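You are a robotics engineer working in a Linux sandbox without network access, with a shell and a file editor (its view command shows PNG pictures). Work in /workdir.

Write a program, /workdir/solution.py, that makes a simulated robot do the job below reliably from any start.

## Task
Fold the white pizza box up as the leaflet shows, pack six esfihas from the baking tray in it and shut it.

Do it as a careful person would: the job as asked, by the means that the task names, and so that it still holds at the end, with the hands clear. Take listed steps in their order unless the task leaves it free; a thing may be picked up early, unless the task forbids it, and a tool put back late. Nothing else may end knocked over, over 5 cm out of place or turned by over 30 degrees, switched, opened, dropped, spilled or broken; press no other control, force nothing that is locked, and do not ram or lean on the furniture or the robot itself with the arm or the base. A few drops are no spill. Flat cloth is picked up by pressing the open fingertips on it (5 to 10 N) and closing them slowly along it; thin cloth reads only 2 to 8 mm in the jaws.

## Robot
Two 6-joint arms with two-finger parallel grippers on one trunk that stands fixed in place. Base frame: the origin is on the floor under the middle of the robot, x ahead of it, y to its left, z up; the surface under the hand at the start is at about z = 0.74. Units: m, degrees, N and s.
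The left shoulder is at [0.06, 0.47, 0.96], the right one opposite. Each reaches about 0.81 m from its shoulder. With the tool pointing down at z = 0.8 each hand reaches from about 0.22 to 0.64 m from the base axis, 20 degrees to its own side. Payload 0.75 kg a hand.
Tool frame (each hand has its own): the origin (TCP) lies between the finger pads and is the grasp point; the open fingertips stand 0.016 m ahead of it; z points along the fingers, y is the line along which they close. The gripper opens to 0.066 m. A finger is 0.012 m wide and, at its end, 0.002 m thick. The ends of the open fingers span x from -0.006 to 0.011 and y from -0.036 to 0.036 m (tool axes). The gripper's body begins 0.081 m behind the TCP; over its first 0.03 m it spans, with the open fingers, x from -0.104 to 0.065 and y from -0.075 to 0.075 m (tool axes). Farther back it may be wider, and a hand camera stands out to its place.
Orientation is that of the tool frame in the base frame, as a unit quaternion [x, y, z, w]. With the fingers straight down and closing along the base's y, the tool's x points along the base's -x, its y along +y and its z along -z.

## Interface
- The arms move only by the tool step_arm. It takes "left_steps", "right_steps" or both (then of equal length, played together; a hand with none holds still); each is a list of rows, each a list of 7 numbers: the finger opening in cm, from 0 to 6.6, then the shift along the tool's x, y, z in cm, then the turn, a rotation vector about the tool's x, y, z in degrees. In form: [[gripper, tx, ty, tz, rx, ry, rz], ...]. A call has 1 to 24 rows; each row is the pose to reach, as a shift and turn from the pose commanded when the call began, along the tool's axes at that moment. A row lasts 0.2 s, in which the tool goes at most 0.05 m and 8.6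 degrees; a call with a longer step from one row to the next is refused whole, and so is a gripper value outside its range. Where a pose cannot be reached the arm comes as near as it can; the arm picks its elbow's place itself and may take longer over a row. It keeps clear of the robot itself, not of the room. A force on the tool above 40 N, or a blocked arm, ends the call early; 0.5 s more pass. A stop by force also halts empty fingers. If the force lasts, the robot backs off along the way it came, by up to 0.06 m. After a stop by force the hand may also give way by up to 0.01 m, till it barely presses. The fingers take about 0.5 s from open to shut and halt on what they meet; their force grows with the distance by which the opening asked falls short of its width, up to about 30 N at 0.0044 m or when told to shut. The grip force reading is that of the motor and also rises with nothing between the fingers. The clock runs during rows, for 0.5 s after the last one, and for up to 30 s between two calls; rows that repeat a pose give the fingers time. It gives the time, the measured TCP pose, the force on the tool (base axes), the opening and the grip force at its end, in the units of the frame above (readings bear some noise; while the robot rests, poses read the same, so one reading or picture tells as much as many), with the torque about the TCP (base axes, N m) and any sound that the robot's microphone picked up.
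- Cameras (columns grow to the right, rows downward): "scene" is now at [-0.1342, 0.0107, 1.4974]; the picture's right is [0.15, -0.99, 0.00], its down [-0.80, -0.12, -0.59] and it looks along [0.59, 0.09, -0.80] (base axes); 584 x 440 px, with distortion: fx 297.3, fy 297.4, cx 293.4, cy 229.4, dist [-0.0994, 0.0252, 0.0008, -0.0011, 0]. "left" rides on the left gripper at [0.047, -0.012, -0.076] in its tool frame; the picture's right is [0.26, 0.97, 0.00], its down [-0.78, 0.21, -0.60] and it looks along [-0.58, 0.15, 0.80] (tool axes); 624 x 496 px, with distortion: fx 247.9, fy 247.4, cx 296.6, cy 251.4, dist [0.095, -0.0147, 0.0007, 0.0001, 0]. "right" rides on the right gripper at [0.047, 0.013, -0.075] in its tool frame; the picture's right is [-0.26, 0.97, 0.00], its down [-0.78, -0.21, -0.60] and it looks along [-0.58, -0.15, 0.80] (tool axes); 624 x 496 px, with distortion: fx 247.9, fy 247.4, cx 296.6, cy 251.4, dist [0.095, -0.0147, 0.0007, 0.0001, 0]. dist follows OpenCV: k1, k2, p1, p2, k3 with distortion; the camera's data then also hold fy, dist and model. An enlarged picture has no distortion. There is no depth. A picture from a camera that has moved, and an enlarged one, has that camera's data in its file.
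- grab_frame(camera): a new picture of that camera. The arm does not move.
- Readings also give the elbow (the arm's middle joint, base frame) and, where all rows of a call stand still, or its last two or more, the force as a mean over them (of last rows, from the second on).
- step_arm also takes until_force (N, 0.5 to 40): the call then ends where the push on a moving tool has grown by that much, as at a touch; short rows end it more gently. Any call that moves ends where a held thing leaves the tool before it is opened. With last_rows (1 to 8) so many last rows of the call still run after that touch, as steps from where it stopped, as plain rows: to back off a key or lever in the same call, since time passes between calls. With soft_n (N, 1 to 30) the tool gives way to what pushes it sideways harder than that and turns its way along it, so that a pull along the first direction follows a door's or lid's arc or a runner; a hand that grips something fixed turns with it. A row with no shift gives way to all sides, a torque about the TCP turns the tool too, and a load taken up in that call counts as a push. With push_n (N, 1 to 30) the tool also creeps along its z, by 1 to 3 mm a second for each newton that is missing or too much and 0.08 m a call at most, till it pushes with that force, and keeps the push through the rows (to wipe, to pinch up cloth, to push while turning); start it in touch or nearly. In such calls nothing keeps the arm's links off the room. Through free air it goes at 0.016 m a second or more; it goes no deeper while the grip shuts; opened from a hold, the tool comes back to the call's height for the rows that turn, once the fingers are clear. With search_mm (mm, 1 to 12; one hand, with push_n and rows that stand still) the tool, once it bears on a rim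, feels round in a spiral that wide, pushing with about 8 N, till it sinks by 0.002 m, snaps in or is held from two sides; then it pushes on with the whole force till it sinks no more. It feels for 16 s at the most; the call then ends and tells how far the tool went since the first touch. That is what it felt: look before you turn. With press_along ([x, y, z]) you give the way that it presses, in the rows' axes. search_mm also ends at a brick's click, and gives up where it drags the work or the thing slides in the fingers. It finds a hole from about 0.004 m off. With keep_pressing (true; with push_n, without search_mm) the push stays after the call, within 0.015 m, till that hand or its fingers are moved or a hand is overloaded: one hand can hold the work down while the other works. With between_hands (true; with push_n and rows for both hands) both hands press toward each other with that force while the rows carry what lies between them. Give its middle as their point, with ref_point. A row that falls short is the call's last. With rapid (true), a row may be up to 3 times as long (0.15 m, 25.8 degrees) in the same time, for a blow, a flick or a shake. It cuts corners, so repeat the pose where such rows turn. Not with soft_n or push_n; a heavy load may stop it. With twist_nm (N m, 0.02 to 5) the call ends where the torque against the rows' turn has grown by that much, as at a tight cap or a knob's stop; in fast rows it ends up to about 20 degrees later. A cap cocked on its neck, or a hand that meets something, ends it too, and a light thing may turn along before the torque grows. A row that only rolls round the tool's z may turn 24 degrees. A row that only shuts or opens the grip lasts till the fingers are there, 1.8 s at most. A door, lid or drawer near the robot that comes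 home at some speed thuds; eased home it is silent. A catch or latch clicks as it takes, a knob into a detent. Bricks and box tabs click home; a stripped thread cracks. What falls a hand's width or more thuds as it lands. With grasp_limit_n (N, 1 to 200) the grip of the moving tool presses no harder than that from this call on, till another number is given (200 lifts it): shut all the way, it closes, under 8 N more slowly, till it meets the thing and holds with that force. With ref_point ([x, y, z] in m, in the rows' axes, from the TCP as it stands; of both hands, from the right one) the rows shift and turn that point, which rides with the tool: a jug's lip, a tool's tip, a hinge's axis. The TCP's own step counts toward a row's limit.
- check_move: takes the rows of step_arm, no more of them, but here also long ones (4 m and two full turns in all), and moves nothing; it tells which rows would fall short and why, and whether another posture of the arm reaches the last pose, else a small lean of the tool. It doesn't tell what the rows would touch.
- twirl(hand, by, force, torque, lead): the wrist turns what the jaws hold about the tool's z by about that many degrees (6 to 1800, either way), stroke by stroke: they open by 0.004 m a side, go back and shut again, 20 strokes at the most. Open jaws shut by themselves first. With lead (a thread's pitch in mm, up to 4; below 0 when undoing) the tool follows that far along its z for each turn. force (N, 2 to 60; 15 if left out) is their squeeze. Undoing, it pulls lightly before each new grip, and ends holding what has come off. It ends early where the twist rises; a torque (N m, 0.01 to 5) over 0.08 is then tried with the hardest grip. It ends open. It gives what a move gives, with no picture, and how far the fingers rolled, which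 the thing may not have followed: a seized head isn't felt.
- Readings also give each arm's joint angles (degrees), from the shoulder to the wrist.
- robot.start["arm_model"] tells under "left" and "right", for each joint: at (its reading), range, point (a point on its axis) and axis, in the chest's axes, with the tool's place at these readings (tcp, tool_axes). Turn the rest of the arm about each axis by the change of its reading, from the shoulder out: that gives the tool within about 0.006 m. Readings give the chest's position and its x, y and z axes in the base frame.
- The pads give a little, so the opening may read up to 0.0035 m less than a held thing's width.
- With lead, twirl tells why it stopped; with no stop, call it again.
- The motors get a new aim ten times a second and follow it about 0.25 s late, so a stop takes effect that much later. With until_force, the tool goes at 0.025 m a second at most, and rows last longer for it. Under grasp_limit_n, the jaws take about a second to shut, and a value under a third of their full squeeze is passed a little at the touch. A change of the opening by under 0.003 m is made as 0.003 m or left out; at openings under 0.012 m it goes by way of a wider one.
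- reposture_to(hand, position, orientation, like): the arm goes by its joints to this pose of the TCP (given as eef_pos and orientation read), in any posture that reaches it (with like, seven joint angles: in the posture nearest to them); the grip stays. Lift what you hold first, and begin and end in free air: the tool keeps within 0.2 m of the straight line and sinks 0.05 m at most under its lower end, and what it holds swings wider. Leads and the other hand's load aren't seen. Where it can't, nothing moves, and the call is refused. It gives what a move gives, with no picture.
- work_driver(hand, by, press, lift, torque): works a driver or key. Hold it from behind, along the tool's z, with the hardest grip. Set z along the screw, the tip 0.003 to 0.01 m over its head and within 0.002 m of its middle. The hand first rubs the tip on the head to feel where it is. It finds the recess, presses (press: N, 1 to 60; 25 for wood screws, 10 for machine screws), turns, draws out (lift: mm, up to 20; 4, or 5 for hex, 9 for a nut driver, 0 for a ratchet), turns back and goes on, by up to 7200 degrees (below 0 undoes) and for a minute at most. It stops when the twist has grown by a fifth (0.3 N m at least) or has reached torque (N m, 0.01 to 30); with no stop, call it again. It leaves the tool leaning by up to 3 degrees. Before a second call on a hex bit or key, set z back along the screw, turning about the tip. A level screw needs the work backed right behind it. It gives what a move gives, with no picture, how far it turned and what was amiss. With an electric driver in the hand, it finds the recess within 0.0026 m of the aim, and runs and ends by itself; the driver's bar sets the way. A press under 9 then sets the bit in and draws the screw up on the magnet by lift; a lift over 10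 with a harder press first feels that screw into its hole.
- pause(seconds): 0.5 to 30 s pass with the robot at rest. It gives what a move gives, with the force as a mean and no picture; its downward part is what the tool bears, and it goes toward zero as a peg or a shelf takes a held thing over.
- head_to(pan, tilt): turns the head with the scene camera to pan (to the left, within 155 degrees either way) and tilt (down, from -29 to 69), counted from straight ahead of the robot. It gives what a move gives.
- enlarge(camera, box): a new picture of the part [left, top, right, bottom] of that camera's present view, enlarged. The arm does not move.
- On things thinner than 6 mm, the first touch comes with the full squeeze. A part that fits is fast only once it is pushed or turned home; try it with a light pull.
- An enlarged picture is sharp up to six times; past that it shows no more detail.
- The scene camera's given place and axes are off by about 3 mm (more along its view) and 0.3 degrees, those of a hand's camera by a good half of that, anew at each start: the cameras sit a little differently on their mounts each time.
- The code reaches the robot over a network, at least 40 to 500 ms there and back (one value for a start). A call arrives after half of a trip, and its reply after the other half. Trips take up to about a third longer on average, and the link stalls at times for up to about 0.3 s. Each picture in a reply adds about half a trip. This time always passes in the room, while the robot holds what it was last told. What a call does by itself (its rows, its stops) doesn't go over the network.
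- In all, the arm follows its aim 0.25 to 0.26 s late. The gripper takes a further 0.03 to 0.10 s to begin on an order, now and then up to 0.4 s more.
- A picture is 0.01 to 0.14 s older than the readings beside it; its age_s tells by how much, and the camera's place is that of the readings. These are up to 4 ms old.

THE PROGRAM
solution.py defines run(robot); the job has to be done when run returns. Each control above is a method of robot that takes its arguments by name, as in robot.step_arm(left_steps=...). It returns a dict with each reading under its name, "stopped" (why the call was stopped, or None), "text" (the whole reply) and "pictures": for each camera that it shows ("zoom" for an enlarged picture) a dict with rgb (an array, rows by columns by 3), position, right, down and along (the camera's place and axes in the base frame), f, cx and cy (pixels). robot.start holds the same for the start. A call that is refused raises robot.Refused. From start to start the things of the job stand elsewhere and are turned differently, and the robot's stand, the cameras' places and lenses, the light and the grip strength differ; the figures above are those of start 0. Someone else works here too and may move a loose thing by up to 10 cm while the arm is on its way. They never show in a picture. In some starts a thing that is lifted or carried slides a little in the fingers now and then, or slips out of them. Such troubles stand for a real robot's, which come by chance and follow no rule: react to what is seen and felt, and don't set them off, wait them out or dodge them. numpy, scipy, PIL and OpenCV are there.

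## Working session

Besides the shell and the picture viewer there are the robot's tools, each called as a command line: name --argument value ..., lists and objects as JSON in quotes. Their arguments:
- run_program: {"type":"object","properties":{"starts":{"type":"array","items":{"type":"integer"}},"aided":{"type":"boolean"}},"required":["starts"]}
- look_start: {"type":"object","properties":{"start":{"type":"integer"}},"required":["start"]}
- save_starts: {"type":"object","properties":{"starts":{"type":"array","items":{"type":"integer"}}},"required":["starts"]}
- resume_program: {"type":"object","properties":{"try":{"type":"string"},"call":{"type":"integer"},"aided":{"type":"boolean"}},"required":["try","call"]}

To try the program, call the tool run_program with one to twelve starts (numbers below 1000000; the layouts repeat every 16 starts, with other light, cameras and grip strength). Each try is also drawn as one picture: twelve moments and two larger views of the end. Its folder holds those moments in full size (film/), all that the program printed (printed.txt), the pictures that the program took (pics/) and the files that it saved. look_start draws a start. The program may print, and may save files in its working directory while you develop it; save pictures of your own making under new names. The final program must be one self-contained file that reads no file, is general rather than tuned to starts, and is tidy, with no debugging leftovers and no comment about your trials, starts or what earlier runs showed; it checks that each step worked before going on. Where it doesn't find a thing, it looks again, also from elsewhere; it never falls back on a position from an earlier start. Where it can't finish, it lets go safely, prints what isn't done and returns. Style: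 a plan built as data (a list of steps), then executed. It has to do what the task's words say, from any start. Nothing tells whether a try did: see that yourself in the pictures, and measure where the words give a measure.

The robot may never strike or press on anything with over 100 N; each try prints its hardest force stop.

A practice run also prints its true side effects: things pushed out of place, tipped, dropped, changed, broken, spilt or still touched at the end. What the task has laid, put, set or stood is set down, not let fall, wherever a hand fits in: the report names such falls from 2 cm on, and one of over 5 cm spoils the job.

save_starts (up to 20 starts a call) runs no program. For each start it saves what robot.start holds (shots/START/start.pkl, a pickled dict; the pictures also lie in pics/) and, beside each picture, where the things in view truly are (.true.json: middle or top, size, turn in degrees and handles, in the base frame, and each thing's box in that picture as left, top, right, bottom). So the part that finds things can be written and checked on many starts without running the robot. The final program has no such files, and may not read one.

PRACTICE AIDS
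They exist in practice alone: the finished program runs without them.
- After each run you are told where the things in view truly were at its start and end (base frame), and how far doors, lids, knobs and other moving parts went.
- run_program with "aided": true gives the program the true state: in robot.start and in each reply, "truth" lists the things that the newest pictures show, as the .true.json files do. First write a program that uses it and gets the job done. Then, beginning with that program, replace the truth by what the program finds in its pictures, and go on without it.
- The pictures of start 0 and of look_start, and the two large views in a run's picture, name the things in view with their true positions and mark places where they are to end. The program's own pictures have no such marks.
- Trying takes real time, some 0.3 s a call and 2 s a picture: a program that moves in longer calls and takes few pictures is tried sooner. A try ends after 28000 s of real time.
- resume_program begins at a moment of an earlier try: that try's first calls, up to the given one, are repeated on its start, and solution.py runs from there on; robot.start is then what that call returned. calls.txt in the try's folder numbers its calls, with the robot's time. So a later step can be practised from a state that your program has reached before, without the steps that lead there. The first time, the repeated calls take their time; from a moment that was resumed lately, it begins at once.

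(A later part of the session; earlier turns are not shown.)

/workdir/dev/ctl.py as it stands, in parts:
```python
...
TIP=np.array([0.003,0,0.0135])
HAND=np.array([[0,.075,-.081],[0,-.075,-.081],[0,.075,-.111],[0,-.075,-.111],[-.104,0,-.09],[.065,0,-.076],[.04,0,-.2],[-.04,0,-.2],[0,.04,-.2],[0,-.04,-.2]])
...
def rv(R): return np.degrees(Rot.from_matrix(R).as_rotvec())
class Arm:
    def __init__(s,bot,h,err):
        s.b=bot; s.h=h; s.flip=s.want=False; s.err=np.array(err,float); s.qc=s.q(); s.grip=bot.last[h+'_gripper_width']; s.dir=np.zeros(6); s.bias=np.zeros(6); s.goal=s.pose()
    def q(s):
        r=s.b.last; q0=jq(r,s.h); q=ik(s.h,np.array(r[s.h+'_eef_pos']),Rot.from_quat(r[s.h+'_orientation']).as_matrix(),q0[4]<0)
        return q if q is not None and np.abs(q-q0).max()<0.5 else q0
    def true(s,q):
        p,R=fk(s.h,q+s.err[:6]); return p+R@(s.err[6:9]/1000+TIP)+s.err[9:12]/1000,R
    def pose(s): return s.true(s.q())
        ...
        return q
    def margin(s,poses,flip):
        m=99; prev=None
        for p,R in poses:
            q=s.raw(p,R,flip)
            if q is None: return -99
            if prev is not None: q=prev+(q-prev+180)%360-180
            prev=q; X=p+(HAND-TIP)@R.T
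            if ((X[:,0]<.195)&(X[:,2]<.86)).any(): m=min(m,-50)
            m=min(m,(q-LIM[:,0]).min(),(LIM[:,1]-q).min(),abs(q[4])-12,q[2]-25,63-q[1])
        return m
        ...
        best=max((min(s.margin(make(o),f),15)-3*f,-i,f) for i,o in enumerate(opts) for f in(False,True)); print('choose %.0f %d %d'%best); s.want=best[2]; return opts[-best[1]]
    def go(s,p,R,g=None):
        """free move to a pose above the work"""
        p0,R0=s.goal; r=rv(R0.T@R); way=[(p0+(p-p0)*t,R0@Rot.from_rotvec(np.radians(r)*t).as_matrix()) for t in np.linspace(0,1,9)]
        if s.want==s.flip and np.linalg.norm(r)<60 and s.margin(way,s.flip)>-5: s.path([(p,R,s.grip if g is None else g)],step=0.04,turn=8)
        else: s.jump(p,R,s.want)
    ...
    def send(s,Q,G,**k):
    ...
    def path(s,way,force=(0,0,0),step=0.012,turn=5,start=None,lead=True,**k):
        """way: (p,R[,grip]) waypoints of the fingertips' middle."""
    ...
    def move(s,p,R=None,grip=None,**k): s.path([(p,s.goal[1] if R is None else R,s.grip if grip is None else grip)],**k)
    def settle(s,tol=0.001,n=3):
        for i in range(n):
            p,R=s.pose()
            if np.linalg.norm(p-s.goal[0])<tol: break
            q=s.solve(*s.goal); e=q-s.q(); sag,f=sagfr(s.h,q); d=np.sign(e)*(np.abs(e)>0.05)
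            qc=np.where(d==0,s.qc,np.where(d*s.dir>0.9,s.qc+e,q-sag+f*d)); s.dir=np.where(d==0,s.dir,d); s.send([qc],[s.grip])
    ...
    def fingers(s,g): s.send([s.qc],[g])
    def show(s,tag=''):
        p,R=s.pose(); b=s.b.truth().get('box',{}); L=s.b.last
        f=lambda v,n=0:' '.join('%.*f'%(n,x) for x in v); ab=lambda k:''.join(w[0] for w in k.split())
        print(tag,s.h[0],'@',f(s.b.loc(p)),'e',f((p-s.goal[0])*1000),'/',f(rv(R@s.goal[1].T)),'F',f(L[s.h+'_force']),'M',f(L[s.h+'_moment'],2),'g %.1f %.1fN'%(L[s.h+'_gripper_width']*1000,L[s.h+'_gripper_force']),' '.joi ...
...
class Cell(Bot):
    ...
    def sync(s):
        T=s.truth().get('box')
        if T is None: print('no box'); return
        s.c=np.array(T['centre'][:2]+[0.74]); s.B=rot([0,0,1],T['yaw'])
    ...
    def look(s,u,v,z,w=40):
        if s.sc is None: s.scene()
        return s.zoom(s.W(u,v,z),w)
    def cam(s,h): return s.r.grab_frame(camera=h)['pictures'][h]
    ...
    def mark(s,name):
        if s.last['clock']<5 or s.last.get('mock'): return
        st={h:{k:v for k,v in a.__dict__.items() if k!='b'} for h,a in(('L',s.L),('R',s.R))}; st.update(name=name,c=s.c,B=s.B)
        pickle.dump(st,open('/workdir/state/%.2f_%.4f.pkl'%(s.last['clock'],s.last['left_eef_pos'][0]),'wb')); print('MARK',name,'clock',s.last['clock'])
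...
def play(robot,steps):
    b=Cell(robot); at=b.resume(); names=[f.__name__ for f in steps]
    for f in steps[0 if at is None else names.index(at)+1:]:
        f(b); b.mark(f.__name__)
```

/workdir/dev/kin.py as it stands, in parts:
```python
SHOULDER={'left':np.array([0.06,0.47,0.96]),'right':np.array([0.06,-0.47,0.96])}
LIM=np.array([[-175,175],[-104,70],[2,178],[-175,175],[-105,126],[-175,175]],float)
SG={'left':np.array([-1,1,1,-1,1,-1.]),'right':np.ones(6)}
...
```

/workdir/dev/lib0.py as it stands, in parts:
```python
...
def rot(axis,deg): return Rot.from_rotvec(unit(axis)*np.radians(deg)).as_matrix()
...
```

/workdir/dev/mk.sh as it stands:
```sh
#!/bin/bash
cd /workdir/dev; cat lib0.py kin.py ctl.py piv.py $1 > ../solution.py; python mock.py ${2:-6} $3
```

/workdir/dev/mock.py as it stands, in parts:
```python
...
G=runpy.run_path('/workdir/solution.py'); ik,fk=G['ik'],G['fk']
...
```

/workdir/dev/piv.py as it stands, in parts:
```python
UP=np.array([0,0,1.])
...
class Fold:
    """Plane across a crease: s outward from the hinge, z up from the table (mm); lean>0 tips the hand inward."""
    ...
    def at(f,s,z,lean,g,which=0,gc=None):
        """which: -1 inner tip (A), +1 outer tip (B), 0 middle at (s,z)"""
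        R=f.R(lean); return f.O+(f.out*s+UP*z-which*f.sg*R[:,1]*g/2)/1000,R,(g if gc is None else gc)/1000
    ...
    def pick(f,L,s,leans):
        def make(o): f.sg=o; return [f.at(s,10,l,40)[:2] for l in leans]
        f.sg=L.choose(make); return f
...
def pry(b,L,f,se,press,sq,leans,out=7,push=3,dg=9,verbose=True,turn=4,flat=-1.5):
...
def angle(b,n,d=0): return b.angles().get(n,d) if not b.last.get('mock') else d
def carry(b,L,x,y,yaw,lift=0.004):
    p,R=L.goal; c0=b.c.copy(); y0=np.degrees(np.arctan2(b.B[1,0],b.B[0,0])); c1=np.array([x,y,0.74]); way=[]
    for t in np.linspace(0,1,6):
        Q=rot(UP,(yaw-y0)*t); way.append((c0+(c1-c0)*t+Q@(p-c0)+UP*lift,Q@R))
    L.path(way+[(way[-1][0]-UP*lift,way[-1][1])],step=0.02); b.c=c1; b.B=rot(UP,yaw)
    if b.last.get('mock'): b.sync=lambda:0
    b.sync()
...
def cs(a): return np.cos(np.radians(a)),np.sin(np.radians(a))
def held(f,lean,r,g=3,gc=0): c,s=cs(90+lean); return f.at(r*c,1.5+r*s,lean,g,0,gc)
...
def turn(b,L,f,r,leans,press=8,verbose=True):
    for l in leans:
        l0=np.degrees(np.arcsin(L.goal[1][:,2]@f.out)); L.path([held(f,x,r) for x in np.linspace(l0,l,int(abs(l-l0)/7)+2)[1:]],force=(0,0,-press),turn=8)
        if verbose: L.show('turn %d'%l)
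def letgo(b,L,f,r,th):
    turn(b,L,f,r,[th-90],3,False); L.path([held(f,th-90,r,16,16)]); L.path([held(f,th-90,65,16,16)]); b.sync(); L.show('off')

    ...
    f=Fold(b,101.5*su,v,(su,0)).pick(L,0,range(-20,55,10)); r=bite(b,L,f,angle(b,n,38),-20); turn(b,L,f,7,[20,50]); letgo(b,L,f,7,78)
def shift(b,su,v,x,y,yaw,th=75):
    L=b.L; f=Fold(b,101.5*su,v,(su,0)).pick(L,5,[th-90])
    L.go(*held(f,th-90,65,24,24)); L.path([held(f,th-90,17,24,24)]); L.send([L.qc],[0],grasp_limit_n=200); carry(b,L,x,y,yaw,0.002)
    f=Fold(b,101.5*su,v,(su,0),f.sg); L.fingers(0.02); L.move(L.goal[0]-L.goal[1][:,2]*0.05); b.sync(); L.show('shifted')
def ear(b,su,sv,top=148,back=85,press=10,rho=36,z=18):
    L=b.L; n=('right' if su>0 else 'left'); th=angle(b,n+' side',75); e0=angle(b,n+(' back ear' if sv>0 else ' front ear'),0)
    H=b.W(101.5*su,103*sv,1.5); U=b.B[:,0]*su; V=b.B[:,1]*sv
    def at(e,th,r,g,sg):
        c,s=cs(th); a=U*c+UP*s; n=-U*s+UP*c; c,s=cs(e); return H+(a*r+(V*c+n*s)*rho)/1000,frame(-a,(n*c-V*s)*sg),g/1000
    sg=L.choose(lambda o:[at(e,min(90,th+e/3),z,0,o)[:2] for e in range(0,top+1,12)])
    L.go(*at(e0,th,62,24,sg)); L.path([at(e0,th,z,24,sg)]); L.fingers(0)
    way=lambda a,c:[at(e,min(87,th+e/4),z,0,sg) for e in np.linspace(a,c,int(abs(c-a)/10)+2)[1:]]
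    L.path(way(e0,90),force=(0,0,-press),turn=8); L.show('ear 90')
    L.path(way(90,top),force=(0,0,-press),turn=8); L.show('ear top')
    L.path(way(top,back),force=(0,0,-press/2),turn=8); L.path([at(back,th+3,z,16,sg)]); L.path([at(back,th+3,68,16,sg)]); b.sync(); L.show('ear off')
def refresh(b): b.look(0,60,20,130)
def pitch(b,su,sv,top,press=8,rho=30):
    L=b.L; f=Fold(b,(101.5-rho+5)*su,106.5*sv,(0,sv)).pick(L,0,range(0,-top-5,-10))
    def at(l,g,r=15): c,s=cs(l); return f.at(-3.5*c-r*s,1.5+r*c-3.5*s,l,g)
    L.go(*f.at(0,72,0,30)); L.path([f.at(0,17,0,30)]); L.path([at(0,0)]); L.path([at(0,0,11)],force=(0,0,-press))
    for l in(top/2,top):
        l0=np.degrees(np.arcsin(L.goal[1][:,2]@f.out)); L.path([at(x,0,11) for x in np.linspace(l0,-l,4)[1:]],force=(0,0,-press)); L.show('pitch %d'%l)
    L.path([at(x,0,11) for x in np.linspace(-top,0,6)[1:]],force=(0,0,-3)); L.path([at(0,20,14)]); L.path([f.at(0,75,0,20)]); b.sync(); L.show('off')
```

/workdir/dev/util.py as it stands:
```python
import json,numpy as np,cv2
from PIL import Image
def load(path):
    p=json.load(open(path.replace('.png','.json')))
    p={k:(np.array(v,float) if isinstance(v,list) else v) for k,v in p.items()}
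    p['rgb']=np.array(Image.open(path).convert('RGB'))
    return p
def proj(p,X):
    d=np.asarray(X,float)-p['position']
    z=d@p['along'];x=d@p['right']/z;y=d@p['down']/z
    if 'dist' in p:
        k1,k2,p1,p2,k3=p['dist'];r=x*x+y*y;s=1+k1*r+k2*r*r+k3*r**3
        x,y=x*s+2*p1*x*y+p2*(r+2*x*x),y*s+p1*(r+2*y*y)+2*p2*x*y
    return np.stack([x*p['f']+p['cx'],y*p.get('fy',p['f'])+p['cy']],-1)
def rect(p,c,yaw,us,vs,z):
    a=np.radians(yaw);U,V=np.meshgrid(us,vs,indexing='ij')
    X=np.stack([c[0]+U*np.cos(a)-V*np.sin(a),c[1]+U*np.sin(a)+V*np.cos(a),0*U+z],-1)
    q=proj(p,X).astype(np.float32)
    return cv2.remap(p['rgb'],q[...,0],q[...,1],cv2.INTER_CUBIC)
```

```bash
cd /workdir/dev; cat > e17.py <<'E'
def earA(b): pass
def earB(b): refresh(b); ear(b,-1,1)
def move4(b): shift(b,1,0,0.385,0.30,0,75)
def earC(b): ear(b,1,-1); ear(b,1,1)
def pitchF(b): pitch(b,-1,-1,40); refresh(b)
def run(robot): play(robot,[earA,earB,move4,earC,pitchF])
E
./mk.sh e17.py 6 .412,.25,0
```

```text
mock ok, calls 39 ['-5 -1 0', '8 -1 0', '5 0 0', '15 -1 0', '15 0 0']
```

resume_program --try "031_start6" --call 170 --aided true

```text
start 6: the program crashed; ended at 310 s after 6 calls; force stops 0; side effects: esfiha box left back ear is still touched; picture: runs/032_start6/film.png
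truly, at the start (base frame, m): white pizza box middle [0.413, 0.142, 0.741], turned 1.0 degrees; esfiha middle [0.474, -0.345, 0.753], turned 1.0 degrees; white pizza box inside top [0.412, 0.144, 0.743], turned 1.0 degrees; esfiha middle [0.397, -0.318, 0.753], turned 51.0 degrees; esfiha middle [0.502, -0.268, 0.753], turned -99.0 degrees; esfiha middle [0.452, -0.163, 0.753], turned -149.0 degrees; esfiha middle [0.424, -0.24, 0.753], turned -49.0 degrees; esfiha middle [0.529, -0.19, 0.753], turned 161.0 degrees; white pizza box front wall middle [0.415, 0.014, 0.741], turned to -0.0 degrees (shut 90.0, open 0.0); white pizza box left front ear middle [0.292, 0.01, 0.741], turned to 0.0 degrees (shut 90.0, open 0.0); white pizza box wall top middle [0.416, -0.011, 0.741], turned to 0.0 degrees (shut 90.0, open 0.0); white pizza box inner wall middle [0.416, -0.035, 0.741], turned to 0.0 degrees (shut 90.0, open 0.0); white pizza box left side middle [0.289, 0.14, 0.741], turned to 0.0 degrees (shut 90.0, open 0.0); white pizza box right front ear middle [0.538, 0.014, 0.741], turned to 0.0 degrees (shut 90.0, open 0.0); white pizza box right side middle [0.536, 0.145, 0.741], turned to 0.0 degrees (shut 90.0, open 0.0); baking tray middle [0.463, -0.254, 0.744], turned 161.0 degrees
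truly, at the end (base frame, m): white pizza box middle [0.407, 0.247, 0.741], turned -2.0 degrees; esfiha middle [0.474, -0.345, 0.753], turned 1.0 degrees; white pizza box inside top [0.407, 0.249, 0.743], turned -2.0 degrees; esfiha middle [0.397, -0.318, 0.753], turned 51.0 degrees; esfiha middle [0.502, -0.268, 0.753], turned -99.0 degrees; esfiha middle [0.452, -0.163, 0.753], turned -149.0 degrees; esfiha middle [0.424, -0.24, 0.753], turned -49.0 degrees; esfiha middle [0.529, -0.19, 0.753], turned 161.0 degrees; white pizza box left back ear middle [0.333, 0.354, 0.764], turned to 87.0 degrees (shut 90.0, open 0.0); white pizza box back wall middle [0.412, 0.375, 0.741], turned to 0.0 degrees (shut 90.0, open 0.0); white pizza box left side middle [0.305, 0.251, 0.763], turned to 88.0 degrees (shut 90.0, open 0.0); white pizza box left lid wing middle [0.302, 0.505, 0.742], turned to 0.2 degrees (shut 90.0, open 0.0); white pizza box lid middle [0.416, 0.498, 0.742], turned to -0.0 degrees (shut 90.0, open 0.0); white pizza box right back ear middle [0.516, 0.371, 0.763], turned to 8.5 degrees (shut 90.0, open 0.0); white pizza box right side middle [0.515, 0.243, 0.762], turned to 71.6 degrees (shut 90.0, open 0.0); white pizza box left front ear middle [0.327, 0.141, 0.764], turned to 76.8 degrees (shut 90.0, open 0.0)
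truly, parts that move: white pizza box front wall turns from 90 (shut) to 0 (open) degrees: -0 at the start, -0 to 0.9 on the way, 0.8 at the end; white pizza box left front ear turns from 90 (shut) to 0 (open) degrees: 0 at the start, -1.5 to 147.6 on the way, 76.8 at the end; white pizza box wall top turns from 90 (shut) to 0 (open) degrees: 0 at the start, 0 to 0.1 on the way, 0.1 at the end; white pizza box inner wall turns from 90 (shut) to 0 (open) degrees: 0 at the start, 0 to 0.5 on the way, 0.5 at the end; white pizza box left side turns from 90 (shut) to 0 (open) degrees: 0 at the start, -0.1 to 135.5 on the way, 88 at the end; white pizza box right front ear turns from 90 (shut) to 0 (open) degrees: 0 at the start, -1.2 to 0 on the way, -1.2 at the end; white pizza box right side turns from 90 (shut) to 0 (open) degrees: 0 at the start, 0 to 75.3 on the way, 71.6 at the end; white pizza box right back ear turns from 90 (shut) to 0 (open) degrees: 8.1 at the start, 8.1 to 8.5 on the way, 8.5 at the end
choose -50 0 0
ear 90 l @ -67 105 20 e -1 2 -1 / 0 0 0 F -2 1 7 M -0.05 0.01 0.08 g 2.0 20.7N lbe=87 ls=88 rs=72 lfe=77 box 407 247 741 -2.0  
Traceback (most recent call last):
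  File "solution.py", line 271, in run
    def run(robot): play(robot,[earA,earB,move4,earC,pitchF])
                    ~~~~^^^^^^^^^^^^^^^^^^^^^^^^^^^^^^^^^^^^^
  File "solution.py", line 177, in play
    f(b); b.mark(f.__name__)
    ~^^^
  File "solution.py", line 267, in earB
    def earB(b): refresh(b); ear(b,-1,1)
                             ~~~^^^^^^^^
  File "solution.py", line 256, in ear
    L.path(way(90,top),force=(0,0,-press),turn=8); L.show('ear top')
    ~~~~~~^^^^^^^^^^^^^^^^^^^^^^^^^^^^^^^^^^^^^^^
  File "solution.py", line 124, in path
    for i in range(1,n+1): D.append(s.solve(p0+(p-p0)*i/n,R0@Rot.from_rotvec(np.radians(r)*i/n).as_matrix())); G.append(g0+(g-g0)*i/n)
                                    ~~~~~~~^^^^^^^^^^^^^^^^^^^^^^^^^^^^^^^^^^^^^^^^^^^^^^^^^^^^^^^^^^^^^^^^^
  File "solution.py", line 83, in solve
    if (q<LIM[:,0]+1).any() or (q>LIM[:,1]-1).any() or q[2]<18: raise ValueError('limit %s %s'%(p,q))
                                                                ^^^^^^^^^^^^^^^^^^^^^^^^^^^^^^^^^^^^^
ValueError: limit [0.3434813  0.34108172 0.76125318] [  24.9175019    15.49217547  133.05893019   -0.43747712   27.16829048 -175.83269304]
```

```bash
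cd /workdir/dev; cat >> kin.py <<'E'
def ikv(h,P,R,flip):
    w=P-R[...,2]*0.1997-SHOULDER[h]; a0=np.arctan2(w[...,1],w[...,0]); r=np.hypot(w[...,0],w[...,1]); d=np.hypot(r,w[...,2]); L=np.hypot(0.05955,0.3); off=np.arctan2(0.05955,0.3)
    t=np.arctan2(r,w[...,2]); up=t-np.arccos(np.clip((L*L+d*d-0.09)/(2*L*d),-1,1)); f=t+np.arccos(np.clip((0.09+d*d-L*L)/(0.6*d),-1,1))
    c,s_,cf,sf=np.cos(a0),np.sin(a0),np.cos(f),np.sin(f)
    M=np.stack([np.stack([c*cf,s_*cf,-sf],-1),np.stack([-s_,c,0*c],-1),np.stack([c*sf,s_*sf,cf],-1)],-2)@R; s=-1 if flip else 1
    return np.degrees(np.stack([a0,up-off,f-up+off,np.arctan2(s*M[...,1,2],s*M[...,0,2]),s*np.arccos(np.clip(M[...,2,2],-1,1)),np.arctan2(s*M[...,2,1],-s*M[...,2,0])],-1))*SG[h]
E
python - <<'E'
import re
s=open('ctl.py').read()
a=s.index("    def margin(s,poses,flip):"); z=s.index("    def go(s,p,R,g=None):")
s=s[:a]+'''    def margins(s,P,R,flip):
        q=ikv(s.h,P-R@(s.err[6:9]/1000+TIP)-s.err[9:12]/1000,R,flip)-s.err[:6]; q=np.unwrap(q,period=360,axis=-2)
        X=P[...,None,:]+np.einsum('...ij,kj->...ki',R,HAND-TIP); plat=np.maximum(X[...,0]-.19,X[...,2]-.855).min(-1)*1000
        m=np.minimum(q-LIM[:,0],LIM[:,1]-q).min(-1)
        return np.minimum.reduce([m,np.abs(q[...,4])-12,q[...,2]-25,63-q[...,1],plat]).min(-1)
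    def margin(s,poses,flip): return s.margins(np.array([p for p,R in poses]),np.array([R for p,R in poses]),flip)
    def choose(s,make,opts=(1,-1),move=True):
        best=max((min(s.margin(make(o),f),15)-1*f,-i,f) for i,o in enumerate(opts) for f in(False,True)); print('choose %.0f %d %d'%best)
        if best[0]<2 and move:
            b=s.b; G=np.array(np.meshgrid(np.arange(.28,.455,.01),np.arange(.05,.46,.02),np.arange(-30,31,10.),indexing='ij')).reshape(3,-1).T; G=G[G[:,0]+np.maximum(-np.sin(np.radians(G[:,2]))*.3,np.sin(np.radians(G[:,2]))*.15)<.455]
            y0=np.degrees(np.arctan2(b.B[1,0],b.B[0,0])); Q=Rot.from_euler('z',(G[:,2]-y0)[:,None],degrees=True).as_matrix(); C=np.c_[G[:,:2],0*G[:,0]+.74]; m=-99
            for o in opts:
                ps=make(o); P=C[:,None]+np.einsum('gij,nj->gni',Q,np.array([p for p,R in ps])-b.c); R=Q[:,None]@np.array([R for p,R in ps])
                for f in(False,True): m=np.maximum(m,s.margins(P,R,f))
            i=np.argmax(np.minimum(m,12)-np.linalg.norm(C-b.c,axis=1)*20-np.abs(G[:,2])*.05); print('choose station',G[i].round(2),m[i].round()); raise Need(G[i])
        s.want=best[2]; return opts[-best[1]]
'''+s[z:]
s=s.replace("class Arm:","class Need(Exception): pass\nclass Arm:")
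s=s.replace("        f(b); b.mark(f.__name__)","        f(b); b.mark(f.__name__)\ndef do(b,f,*a,**k):\n    for i in range(3):\n        try: return f(b,*a,**k)\n        except Need as e: shift(b,*e.args[0])\n    raise ValueError('no station')")
open('ctl.py','w').write(s)
s=open('piv.py').read()
a=s.index("def shift("); z=s.index("def ear(")
s=s[:a]+'''def shift(b,x,y,yaw,th=82,sides=(1,-1)):
    L=b.L; y0=np.degrees(np.arctan2(b.B[1,0],b.B[0,0])); c1=np.array([x,y,.74])
    def make(o):
        p,R,g=held(Fold(b,101.5*o[0],o[1],(o[0],0),o[2]),th-90,17)
        return [(b.c+(c1-b.c)*t+rot(UP,(yaw-y0)*t)@(p-b.c),rot(UP,(yaw-y0)*t)@R) for t in np.linspace(0,1,5)]
    su,v,sg=L.choose(make,[(su,v,sg) for v in(50,0) for su in sides for sg in(1,-1)],False); f=Fold(b,101.5*su,v,(su,0),sg)
    L.go(*held(f,th-90,65,32,32)); L.path([held(f,th-90,17,32,32)]); L.send([L.qc],[0],grasp_limit_n=200); carry(b,L,x,y,yaw,0.002)
    L.fingers(0.026); L.move(L.goal[0]-L.goal[1][:,2]*0.05); b.sync(); L.show('shifted')
'''+s[z:]
s=s.replace("th=angle(b,n+' side',75);","th=max(80,angle(b,n+' side',75));").replace("L.go(*at(e0,th,62,24,sg)); L.path([at(e0,th,z,24,sg)])","L.go(*at(e0,th,64,32,sg)); L.path([at(e0,th,z,32,sg)])").replace("min(90,th+e/3)","min(87,th+e/4)")
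open('piv.py','w').write(s)
E
cat > e17.py <<'E'
def earA(b): pass
def earB(b): refresh(b); do(b,ear,-1,1)
def earC(b): refresh(b); do(b,ear,1,-1); refresh(b); do(b,ear,1,1)
def pitchF(b): do(b,pitch,-1,-1,40); refresh(b)
def run(robot): play(robot,[earA,earB,earC,pitchF])
E
./mk.sh e17.py 6 .412,.25,0
```

```text
mock ok, calls 51 ['0 -1 0', 'station [0.45 0.13 0.  ] 12.0', '13 -7 0', '12 -1 0', '-14 0 0', 'station [0.33 0.25 0.  ] 13.0', '-2 -1 0', '13 0 0', '15 -1 0', '2 -1 0', 'station [0.35 0.25 0.  ] 12.0', '15 0 0', '12 -1 0']
```

resume_program --try "031_start6" --call 170 --aided true

```text
start 6: the program ran to its end; ended at 416 s after 56 calls; force stops 0; side effects: none; picture: runs/033_start6/film.png
truly, at the start (base frame, m): white pizza box middle [0.413, 0.142, 0.741], turned 1.0 degrees; esfiha middle [0.474, -0.345, 0.753], turned 1.0 degrees; white pizza box inside top [0.412, 0.144, 0.743], turned 1.0 degrees; esfiha middle [0.397, -0.318, 0.753], turned 51.0 degrees; esfiha middle [0.502, -0.268, 0.753], turned -99.0 degrees; esfiha middle [0.452, -0.163, 0.753], turned -149.0 degrees; esfiha middle [0.424, -0.24, 0.753], turned -49.0 degrees; esfiha middle [0.529, -0.19, 0.753], turned 161.0 degrees; white pizza box front wall middle [0.415, 0.014, 0.741], turned to -0.0 degrees (shut 90.0, open 0.0); white pizza box left front ear middle [0.292, 0.01, 0.741], turned to 0.0 degrees (shut 90.0, open 0.0); white pizza box wall top middle [0.416, -0.011, 0.741], turned to 0.0 degrees (shut 90.0, open 0.0); white pizza box inner wall middle [0.416, -0.035, 0.741], turned to 0.0 degrees (shut 90.0, open 0.0); white pizza box left side middle [0.289, 0.14, 0.741], turned to 0.0 degrees (shut 90.0, open 0.0); white pizza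 box right front ear middle [0.538, 0.014, 0.741], turned to 0.0 degrees (shut 90.0, open 0.0); white pizza box right side middle [0.536, 0.145, 0.741], turned to 0.0 degrees (shut 90.0, open 0.0); baking tray middle [0.463, -0.254, 0.744], turned 161.0 degrees
truly, at the end (base frame, m): white pizza box middle [0.336, 0.263, 0.742], turned 5.0 degrees; esfiha middle [0.474, -0.345, 0.753], turned 1.0 degrees; white pizza box inside top [0.335, 0.265, 0.743], turned 5.0 degrees; esfiha middle [0.397, -0.318, 0.753], turned 51.0 degrees; esfiha middle [0.502, -0.268, 0.753], turned -99.0 degrees; esfiha middle [0.452, -0.163, 0.753], turned -149.0 degrees; esfiha middle [0.424, -0.24, 0.753], turned -49.0 degrees; esfiha middle [0.529, -0.19, 0.753], turned 161.0 degrees; white pizza box left front ear middle [0.262, 0.147, 0.771], turned to 77.0 degrees (shut 90.0, open 0.0); white pizza box front wall middle [0.347, 0.136, 0.745], turned to 9.8 degrees (shut 90.0, open 0.0); white pizza box wall top middle [0.349, 0.111, 0.749], turned to 1.3 degrees (shut 90.0, open 0.0); white pizza box inner wall middle [0.352, 0.087, 0.755], turned to 1.3 degrees (shut 90.0, open 0.0); white pizza box left side middle [0.227, 0.253, 0.762], turned to 70.5 degrees (shut 90.0, open 0.0); white pizza box right front ear middle [0.427, 0.161, 0.769], turned to 75.6 degrees (shut 90.0, open 0.0); white pizza box right side middle [0.442, 0.273, 0.762], turned to 75.3 degrees (shut 90.0, open 0.0); white pizza box left back ear middle [0.24, 0.364, 0.77], turned to 75.7 degrees (shut 90.0, open 0.0)
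truly, parts that move: white pizza box front wall turns from 90 (shut) to 0 (open) degrees: -0 at the start, -0 to 27.2 on the way, 9.8 at the end; white pizza box left front ear turns from 90 (shut) to 0 (open) degrees: 0 at the start, 0 to 90.7 on the way, 77 at the end; white pizza box wall top turns from 90 (shut) to 0 (open) degrees: 0 at the start, 0 to 1.6 on the way, 1.3 at the end; white pizza box inner wall turns from 90 (shut) to 0 (open) degrees: 0 at the start, 0 to 1.4 on the way, 1.3 at the end; white pizza box left side turns from 90 (shut) to 0 (open) degrees: 0 at the start, 0 to 89.4 on the way, 70.5 at the end; white pizza box right front ear turns from 90 (shut) to 0 (open) degrees: 0 at the start, -1.2 to 145.3 on the way, 75.6 at the end; white pizza box right side turns from 90 (shut) to 0 (open) degrees: 0 at the start, 0 to 89.7 on the way, 75.3 at the end; white pizza box left back ear turns from 90 (shut) to 0 (open) degrees: 9.2 at the start, 9.2 to 145.8 on the way, 75.7 at the end
choose 0 -1 0
choose station [0.45 0.13 0.  ] 12.0
choose 13 -7 0
shifted l @ -112 -0 69 e 1 1 1 / 0 -0 -0 F 1 1 -4 M -0.01 -0.08 0.05 g 26.1 0.0N ls=70 lfe=77 lbe=9 rs=72 box 452 133 742 1.0  
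choose 12 -1 0
ear 90 l @ -66 103 19 e 0 0 -3 / -0 0 0 F -2 2 10 M -0.05 0.13 0.10 g 2.0 21.0N lbe=89 ls=89 rs=72 lfe=77 box 452 133 741 1.0  
ear top l @ -84 75 18 e -1 3 -2 / 0 1 1 F 5 -4 3 M -0.17 0.07 0.19 g 2.3 21.4N lbe=146 ls=89 lfe=77 rs=72 box 449 134 741 0.0  
ear off l @ -72 105 73 e -1 -0 -1 / 0 0 -0 F 0 1 -4 M -0.01 -0.08 0.06 g 15.8 0.0N lbe=76 ls=69 rs=72 lfe=77 box 449 134 742 1.0  
MARK earB clock 332.7
choose -14 0 0
choose station [0.33 0.25 0.  ] 13.0
choose -0 -1 0
shifted l @ 111 50 69 e -1 -1 1 / 0 0 -0 F -0 -0 -4 M -0.09 -0.02 -0.01 g 26.1 0.0N rs=75 rbe=8 lbe=76 ls=69 box 329 249 741 0.0  
choose 13 0 0
ear 90 l @ 64 -103 21 e -2 -0 -1 / -0 -0 -0 F 3 -6 5 M 0.04 -0.26 0.03 g 2.0 20.7N rfe=90 rs=88 lfe=77 ls=69 rbe=8 box 327 249 742 0.0  
ear top l @ 79 -74 20 e -4 -2 -0 / 0 0 0 F -6 2 16 M 0.35 -0.05 0.29 g 2.3 20.5N rfe=145 rs=88 lfe=77 rbe=8 ls=69 box 327 250 742 0.0  
ear off l @ 73 -107 74 e -2 0 0 / 0 -0 0 F 0 0 -5 M -0.09 -0.01 -0.04 g 15.8 0.1N rfe=76 rs=75 lfe=77 ls=69 rbe=8 box 328 250 742 0.0  
choose 15 -1 0
ear 90 l @ 63 102 19 e -3 -1 -2 / 0 0 -0 F -3 1 8 M -0.02 -0.02 -0.10 g 2.0 21.0N rbe=90 rs=90 lbe=76 ls=69 rfe=76 box 326 249 741 0.0  
ear top l @ 80 74 19 e -3 2 -1 / 0 1 -0 F -5 3 17 M -0.15 -0.01 -0.29 g 2.0 21.1N rbe=146 rs=88 lbe=76 rfe=76 ls=69 box 327 251 741 0.0  
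ear off l @ 73 106 72 e -1 -0 -2 / 0 -0 0 F 0 -0 -5 M -0.08 -0.04 -0.03 g 15.8 0.1N rbe=76 rs=74 lbe=76 rfe=76 ls=69 box 328 250 742 0.0  
MARK earC clock 386.6
choose -1 -1 0
choose station [0.35 0.25 0.  ] 12.0
choose 15 0 0
shifted l @ 112 49 67 e -0 0 -0 / 0 0 0 F 0 -1 -3 M 0.03 -0.07 -0.02 g 26.1 0.0N rs=76 rbe=76 rfe=76 lbe=76 ls=69 box 349 251 742 0.0  
choose 12 -1 0
pitch 20 l @ -74 -107 12 e 2 -0 -1 / -1 -0 -0 F -1 5 10 M -0.26 0.29 -0.18 g 3.0 21.2N lfe=89 fw=13 ls=79 rfe=76 rs=75 lbe=76 box 348 248 765 0.0 13 
pitch 40 l @ -81 -114 6 e -4 -3 -6 / -1 0 -0 F -3 6 5 M -0.41 0.19 -0.12 g 2.3 20.9N lfe=78 fw=27 wt=2 ls=71 rfe=76 rs=75 lbe=76 box 322 250 794 11.0 29 
off l @ -74 -112 74 e -1 0 -1 / -0 -0 0 F 1 1 -4 M -0.06 0.04 -0.03 g 20.1 0.0N lfe=77 fw=10 ls=70 rfe=76 rs=75 lbe=76 box 336 263 742 5.0  
MARK pitchF clock 415.1
```

```bash
cd /workdir/dev; grep -n "MARK" ../runs/033_start6/printed.txt; tail -3 ../runs/033_start6/calls.txt | cut -c1-150; grep -n -A14 "OUT" fit0.py | head -40 | cut -c1-260
```

```text
9:MARK earB clock 332.7
22:MARK earC clock 386.6
31:MARK pitchF clock 415.1
224 413.1 s step_arm
225 415.1 s step_arm
226 415.3 s enlarge
```

```bash
cd /workdir/dev; cat fit0.py | cut -c1-330; cat util.py | cut -c1-220
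```

```text
from util import *
exec(open('lib0.py').read()); exec(open('kin.py').read())
from scipy.ndimage import map_coordinates,gaussian_filter
half=[(0,-195.5),(39,-195.5),(40,-198.5),(71,-198.5),(72,-195.5),(95.5,-195.5),(98.5,-149.3),(101.3,-149.3),(101.3,-110),(103.5,-110),(103.5,-157.7),(131.5,-157.7),(141.5,-137),(141.5,-103),(143.3,-103),(143.3,103),(141.5,103),(141.5,133),(131.5,152.8),(103.5,152.8),(103.5,104),(100.5,104),(100.5,150),(97.5,150),(97.5,155.5),(10
slot=[(37.5,-100.7),(37.5,-96),(73,-96),(73,-100.7),(37.5,-100.7)]
def samples():
    P=[];N=[]
    for poly in (half,slot):
      for a,b in zip(poly[:-1],poly[1:]):
        a=np.array(a);b=np.array(b);L=np.linalg.norm(b-a)
        if L<8: continue
        t=(b-a)/L;n=np.array([t[1],-t[0]])
        for s in np.linspace(2,L-2,max(2,int(L/4))):
            for m in (1,-1): P.append([*((a+t*s)*[m,1]),0]);N.append([*(n*[m,1]),0])
    return np.array(P)/1000,np.array(N)
P,N=samples()
def moved(p,x):
    R=Rot.from_rotvec(x[3:]).as_matrix(); q=dict(p); q['position']=p['position']+x[:3]
    for k in('right','down','along'): q[k]=R@p[k]
    return q
def fit(p,c,yaw,draw=None,x0=None):
    Rb=rot([0,0,1],yaw); X=P@Rb.T+[c[0],c[1],0.743]; Nw=N@Rb.T
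    rgb=p['rgb'].astype(float); g=gaussian_filter(rgb[...,2],0.8); H,W=g.shape; wl=np.percentile(g,85)
    sat=gaussian_filter(rgb[...,0]-rgb[...,2],1)/(gaussian_filter(rgb[...,0],1)+5)
    x=np.zeros(6) if x0 is None else x0.copy()
    for rng in (30,30,20,12,8,5,3,2,2):
        cam=moved(p,x); ok=(X-cam['position'])@cam['along']>0.03
        q=proj(cam,X); t=proj(cam,X+np.cross([0,0,1],Nw)*1e-3)-q; n=np.stack([t[:,1],-t[:,0]],1); n/=np.linalg.norm(n,axis=1)[:,None]; n*=np.sign(((proj(cam,X+Nw*1e-3)-q)*n).sum(1))[:,None]
        ok&=(q[:,0]>3)&(q[:,0]<W-4)&(q[:,1]>3)&(q[:,1]<H-4)
        d=(X-cam['position']); ok&=np.linalg.norm(d,axis=1)<2.2*(d@cam['along'])
        s=np.arange(-rng-1,rng+1.01,0.25); Q=q[:,None]+n[:,None]*s[None,:,None]
        I=map_coordinates(g,[Q[...,1],Q[...,0]],order=1,mode='nearest'); G=(I[:,:-4]-I[:,4:])/wl; j=G.argmax(1); off=s[j+2]; i=np.arange(len(j))
        e=q+n*off[:,None]; o=e+n*4; so=map_coordinates(sat,[o[:,1],o[:,0]],order=1,mode='nearest'); o2=e+n*10; go=map_coordinates(g,[o2[:,1],o2[:,0]],order=1,mode='nearest')/wl
        ok&=(G[i,j]>0.1)&((so>0.25)|(go>0.6))&(j>0)&(j<G.shape[1]-1)
        for it in range(4):
            f=lambda x:((proj(moved(p,x),X)-e)*n).sum(1)[ok]
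            r=f(x); J=np.stack([(f(x+1e-5*k)-r)/1e-5 for k in np.eye(6)],1); w=1/(1+(r/(0.2*rng+0.1))**2)**2
            L=np.diag(1/np.array([.01]*3+[.06]*3)**2)*(rng/2)**2
            x-=np.linalg.solve(J.T@(J*w[:,None])+L,J.T@(w*r)+L@x)
    if draw:
        im=p['rgb'].copy()
        for a,k in zip(proj(moved(p,x),X),ok):
            if abs(a).max()<1e4: cv2.circle(im,tuple(int(round(v)) for v in a),1,(0,255,0) if k else (255,0,0),-1)
        Image.fromarray(im).save(draw)
    return x,(np.abs(r)<1).sum(),ok.sum(),np.median(np.abs(r))
if __name__=='__main__':
    rec,T,am=pickle.load(open('../runs/004_start6/rec.pkl','rb')); np.set_printoptions(precision=1,suppress=True,linewidth=200)
    for i,(h,r,p,cmd) in enumerate(rec):
        q=jq(r,h); pf,Rf=fk(h,q); pr=np.array(r[h+'_eef_pos']); Rr=Rot.from_quat(r[h+'_orientation']).as_matrix()
        x,a,b,m=fit(p,[0.4127,0.1422],1.1,f'/tmp/f{i}.png'); R=Rot.from_rotvec(x[3:]).as_matrix(); pt=p['position']+x[:3]+R@(pr-p['position'])
        print(h,q,'fk',(pf-pr)*1000,'| dp',(pt-pr)*1000,'dw',np.degrees(x[3:]),a,b,round(m,2),'| qc-q',ik(h,*cmd)-q if ik(h,*cmd) is not None else None)
import json,numpy as np,cv2
from PIL import Image
def load(path):
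    p=json.load(open(path.replace('.png','.json')))
    p={k:(np.array(v,float) if isinstance(v,list) else v) for k,v in p.items()}
    p['rgb']=np.array(Image.open(path).convert('RGB'))
    return p
def proj(p,X):
    d=np.asarray(X,float)-p['position']
    z=d@p['along'];x=d@p['right']/z;y=d@p['down']/z
    if 'dist' in p:
        k1,k2,p1,p2,k3=p['dist'];r=x*x+y*y;s=1+k1*r+k2*r*r+k3*r**3
        x,y=x*s+2*p1*x*y+p2*(r+2*x*x),y*s+p1*(r+2*y*y)+2*p2*x*y
    return np.stack([x*p['f']+p['cx'],y*p.get('fy',p['f'])+p['cy']],-1)
def rect(p,c,yaw,us,vs,z):
    a=np.radians(yaw);U,V=np.meshgrid(us,vs,indexing='ij')
    X=np.stack([c[0]+U*np.cos(a)-V*np.sin(a),c[1]+U*np.sin(a)+V*np.cos(a),0*U+z],-1)
    q=proj(p,X).astype(np.float32)
    return cv2.remap(p['rgb'],q[...,0],q[...,1],cv2.INTER_CUBIC)
```

```bash
cd /workdir/dev; cat >> piv.py <<'E'
def strip(b,d=(10,1,1)):
    """hinge points and end of the front strip as (s outward from its root, z)"""
    a=np.cumsum([angle(b,n,x) for n,x in zip(('front wall','wall top','inner wall'),d)]); P=[np.array([0,1.5])]
    for l,t in zip((42.8,7.3,38.9),a): P.append(P[-1]+l*np.array(cs(t)))
    return np.array(P),a
def curl1(b,lean=-48,top=30,press=12):
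    L=b.L; f=Fold(b,0,-156.6,(0,-1)).pick(L,5,range(lean,top+8,10)); P,a=strip(b); se,ze=P[3][0]-50.1,P[3][1]-1.5; sb=se-(ze-1)*np.tan(np.radians(-lean))
    L.go(*f.at(se+14,50,lean,34,1)); L.path([f.at(se+10,8,lean,34,1)]); L.settle(); L.path([f.at(se,1.5,lean,34,1),f.at(sb,1.5,lean,34,1)],step=0.006); L.show('under')
    r=39-min(28,(ze-1)/cs(lean)[0]); L.path([held(f,lean,r)],step=0.004); L.show('bit %d'%r); b.look(0,-130,20,45)
    turn(b,L,f,r,[0,top],press); letgo(b,L,f,r,50)
E
cat > e18.py <<'E'
def pitchF(b): pass
def curlA(b): b.look(0,-100,20,60); do(b,curl1); b.look(0,-100,20,60); b.L.show()
def run(robot): play(robot,[pitchF,curlA])
E
./mk.sh e18.py 6 .336,.263,5
```

```text
mock ok, calls 18 ['-22 -1 0', 'station [  0.34   0.31 -20.  ] 12.0', '15 0 0', '12 -1 0']
```

resume_program --try "033_start6" --call 225 --aided true

```text
start 6: the program ran to its end; ended at 448 s after 20 calls; force stops 0; side effects: none; picture: runs/034_start6/film.png
truly, at the start (base frame, m): white pizza box middle [0.413, 0.142, 0.741], turned 1.0 degrees; esfiha middle [0.474, -0.345, 0.753], turned 1.0 degrees; white pizza box inside top [0.412, 0.144, 0.743], turned 1.0 degrees; esfiha middle [0.397, -0.318, 0.753], turned 51.0 degrees; esfiha middle [0.502, -0.268, 0.753], turned -99.0 degrees; esfiha middle [0.452, -0.163, 0.753], turned -149.0 degrees; esfiha middle [0.424, -0.24, 0.753], turned -49.0 degrees; esfiha middle [0.529, -0.19, 0.753], turned 161.0 degrees; white pizza box front wall middle [0.415, 0.014, 0.741], turned to -0.0 degrees (shut 90.0, open 0.0); white pizza box left front ear middle [0.292, 0.01, 0.741], turned to 0.0 degrees (shut 90.0, open 0.0); white pizza box wall top middle [0.416, -0.011, 0.741], turned to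 0.0 degrees (shut 90.0, open 0.0); white pizza box inner wall middle [0.416, -0.035, 0.741], turned to 0.0 degrees (shut 90.0, open 0.0); white pizza box left side middle [0.289, 0.14, 0.741], turned to 0.0 degrees (shut 90.0, open 0.0); white pizza box right front ear middle [0.538, 0.014, 0.741], turned to 0.0 degrees (shut 90.0, open 0.0); white pizza box right side middle [0.536, 0.145, 0.741], turned to 0.0 degrees (shut 90.0, open 0.0); baking tray middle [0.463, -0.254, 0.744], turned 161.0 degrees
truly, at the end (base frame, m): white pizza box middle [0.34, 0.312, 0.742], turned -20.0 degrees; esfiha middle [0.474, -0.345, 0.753], turned 1.0 degrees; white pizza box inside top [0.341, 0.313, 0.743], turned -20.0 degrees; esfiha middle [0.397, -0.318, 0.753], turned 51.0 degrees; esfiha middle [0.502, -0.268, 0.753], turned -99.0 degrees; esfiha middle [0.452, -0.163, 0.753], turned -149.0 degrees; esfiha middle [0.424, -0.24, 0.753], turned -49.0 degrees; esfiha middle [0.529, -0.19, 0.753], turned 161.0 degrees; white pizza box inner wall middle [0.284, 0.154, 0.765], turned to 50.3 degrees (shut 90.0, open 0.0); white pizza box wall top middle [0.289, 0.168, 0.747], turned to -0.5 degrees (shut 90.0, open 0.0); white pizza box front wall middle [0.297, 0.191, 0.744], turned to 6.7 degrees (shut 90.0, open 0.0); white pizza box right front ear middle [0.38, 0.181, 0.769], turned to 75.5 degrees (shut 90.0, open 0.0); white pizza box left front ear middle [0.224, 0.237, 0.771], turned to 76.6 degrees (shut 90.0, open 0.0); white pizza box right side middle [0.441, 0.276, 0.763], turned to 75.4 degrees (shut 90.0, open 0.0); white pizza box left side middle [0.237, 0.348, 0.762], turned to 70.4 degrees (shut 90.0, open 0.0); baking tray middle [0.463, -0.254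, 0.744], turned 161.0 degrees
truly, parts that move: white pizza box front wall turns from 90 (shut) to 0 (open) degrees: -0 at the start, -0 to 32.7 on the way, 6.7 at the end; white pizza box left front ear turns from 90 (shut) to 0 (open) degrees: 0 at the start, 0 to 90.7 on the way, 76.6 at the end; white pizza box wall top turns from 90 (shut) to 0 (open) degrees: 0 at the start, -0.5 to 12.3 on the way, -0.5 at the end; white pizza box inner wall turns from 90 (shut) to 0 (open) degrees: 0 at the start, 0 to 116.7 on the way, 50.3 at the end; white pizza box left side turns from 90 (shut) to 0 (open) degrees: 0 at the start, 0 to 89.4 on the way, 70.4 at the end; white pizza box right front ear turns from 90 (shut) to 0 (open) degrees: 0 at the start, -1.2 to 145.3 on the way, 75.5 at the end; white pizza box right side turns from 90 (shut) to 0 (open) degrees: 0 at the start, 0 to 89.7 on the way, 75.4 at the end; white pizza box left back ear turns from 90 (shut) to 0 (open) degrees: 9.2 at the start, 9.2 to 145.8 on the way, 75.8 at the end
choose -22 -1 0
choose station [  0.34   0.31 -20.  ] 12.0
choose 15 0 0
shifted l @ 110 49 68 e -0 0 0 / 0 -0 0 F 0 -0 -4 M -0.01 -0.04 -0.10 g 26.1 0.0N rs=76 rbe=76 rfe=76 lbe=76 fw=13 ls=70 box 341 311 742 -20.0  
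choose 12 -1 0
under l @ -1 -160 14 e -1 0 0 / -0 0 -0 F 3 -8 -6 M 0.08 0.15 0.02 g 35.0 0.0N fw=13 rfe=76 lfe=77 rs=76 ls=70 rbe=76 box 342 313 742 -20.0  
bit 11 l @ 0 -162 12 e 1 2 3 / 0 -0 1 F -3 10 6 M 0.22 -0.11 -0.05 g 2.6 21.1N iw=15 wt=12 fw=8 rfe=76 lfe=77 rs=75 ls=70 rbe=76 box 343 315 742 -19.0  
turn 0 l @ -0 -155 11 e 0 2 -1 / 1 -0 0 F 4 -5 8 M 0.28 0.16 0.07 g 2.3 21.0N iw=78 wt=9 rfe=76 lfe=77 rs=75 ls=70 rbe=76 box 343 313 742 -20.0  
turn 30 l @ -2 -148 9 e -0 3 -2 / 1 -0 -0 F -1 2 18 M 0.07 0.03 0.02 g 2.0 21.3N iw=117 wt=2 rfe=76 lfe=77 rs=75 ls=70 rbe=76 box 344 313 742 -20.0  
off l @ 0 -199 52 e -1 1 1 / -0 0 -0 F -0 1 -3 M -0.11 -0.11 0.02 g 15.8 0.1N iw=50 fw=7 rfe=76 lfe=77 rs=75 ls=70 box 340 312 742 -20.0  
 l @ 0 -199 52 e -1 1 1 / -0 0 -0 F -0 1 -3 M -0.11 -0.11 0.02 g 15.8 0.1N iw=50 fw=7 rfe=76 lfe=77 rs=75 ls=70 box 340 312 742 -20.0  
MARK curlA clock 447.8
```

```bash
cd /workdir/dev; python - <<'E'
s=open('piv.py').read()
a=s.index("def curl1(")
s=s[:a]+'''def curl1(b,lean=-48,top=52,press=6,share=0.4):
    L=b.L; f=Fold(b,0,-156.6,(0,-1)).pick(L,5,range(lean,top+8,10)); P,a=strip(b); se,ze=P[3][0]-50.1,P[3][1]-1.5; sb=se-(ze-1)*np.tan(np.radians(-lean))
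    L.go(*f.at(se+14,50,lean,34,1)); L.path([f.at(se+10,8,lean,34,1)]); L.settle(); L.path([f.at(se,1.5,lean,34,1),f.at(sb,1.5,lean,34,1)],step=0.006)
    r=39-min(28,(ze-1)/cs(lean)[0])
    def at(l,r,g=3,gc=0): c,s=cs(90+l); c2,s2=cs((90+l)*share); return f.at(r*c+7.3*(c2-1),3+r*s+7.3*s2,l,g,0,gc)
    L.path([at(lean,r)],step=0.004); L.show('bit %d'%r)
    for l0,l1 in((lean,0),(0,top)): L.path([at(l,r) for l in np.linspace(l0,l1,8)[1:]],force=(0,0,-press),turn=8); L.show('turn %d'%l1)
    L.path([at(l,r) for l in np.linspace(top,-10,9)[1:]],force=(0,0,-2),turn=8); L.path([at(-10,r,18,18)]); L.path([at(-10,65,18,18)]); b.sync(); L.show('off')
def frontpry(b,leans,press=18,sq=9):
    P,a=strip(b,(10,30,40)); pry(b,b.L,Fold(b,0,-106.5,(0,-1)),P[1:3,0].max()+1.5,press,sq,leans,out=max(7,P[3,0]-P[2,0]),push=0,dg=7)
'''
open('piv.py','w').write(s)
E
cat > e18.py <<'E'
def pitchF(b): pass
def curlA(b): b.look(0,-100,20,60); do(b,curl1); b.look(0,-100,20,60)
def pryA(b): do(b,frontpry,(12,24,36,46)); b.cam('left'); b.look(0,-100,20,60)
def run(robot): play(robot,[pitchF,curlA,pryA])
E
./mk.sh e18.py 6 .336,.263,5
```

```text
mock ok, calls 34 ['-22 -1 0', 'station [  0.34   0.31 -20.  ] 12.0', '15 0 0', '12 -1 0', '15 -1 0']
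```

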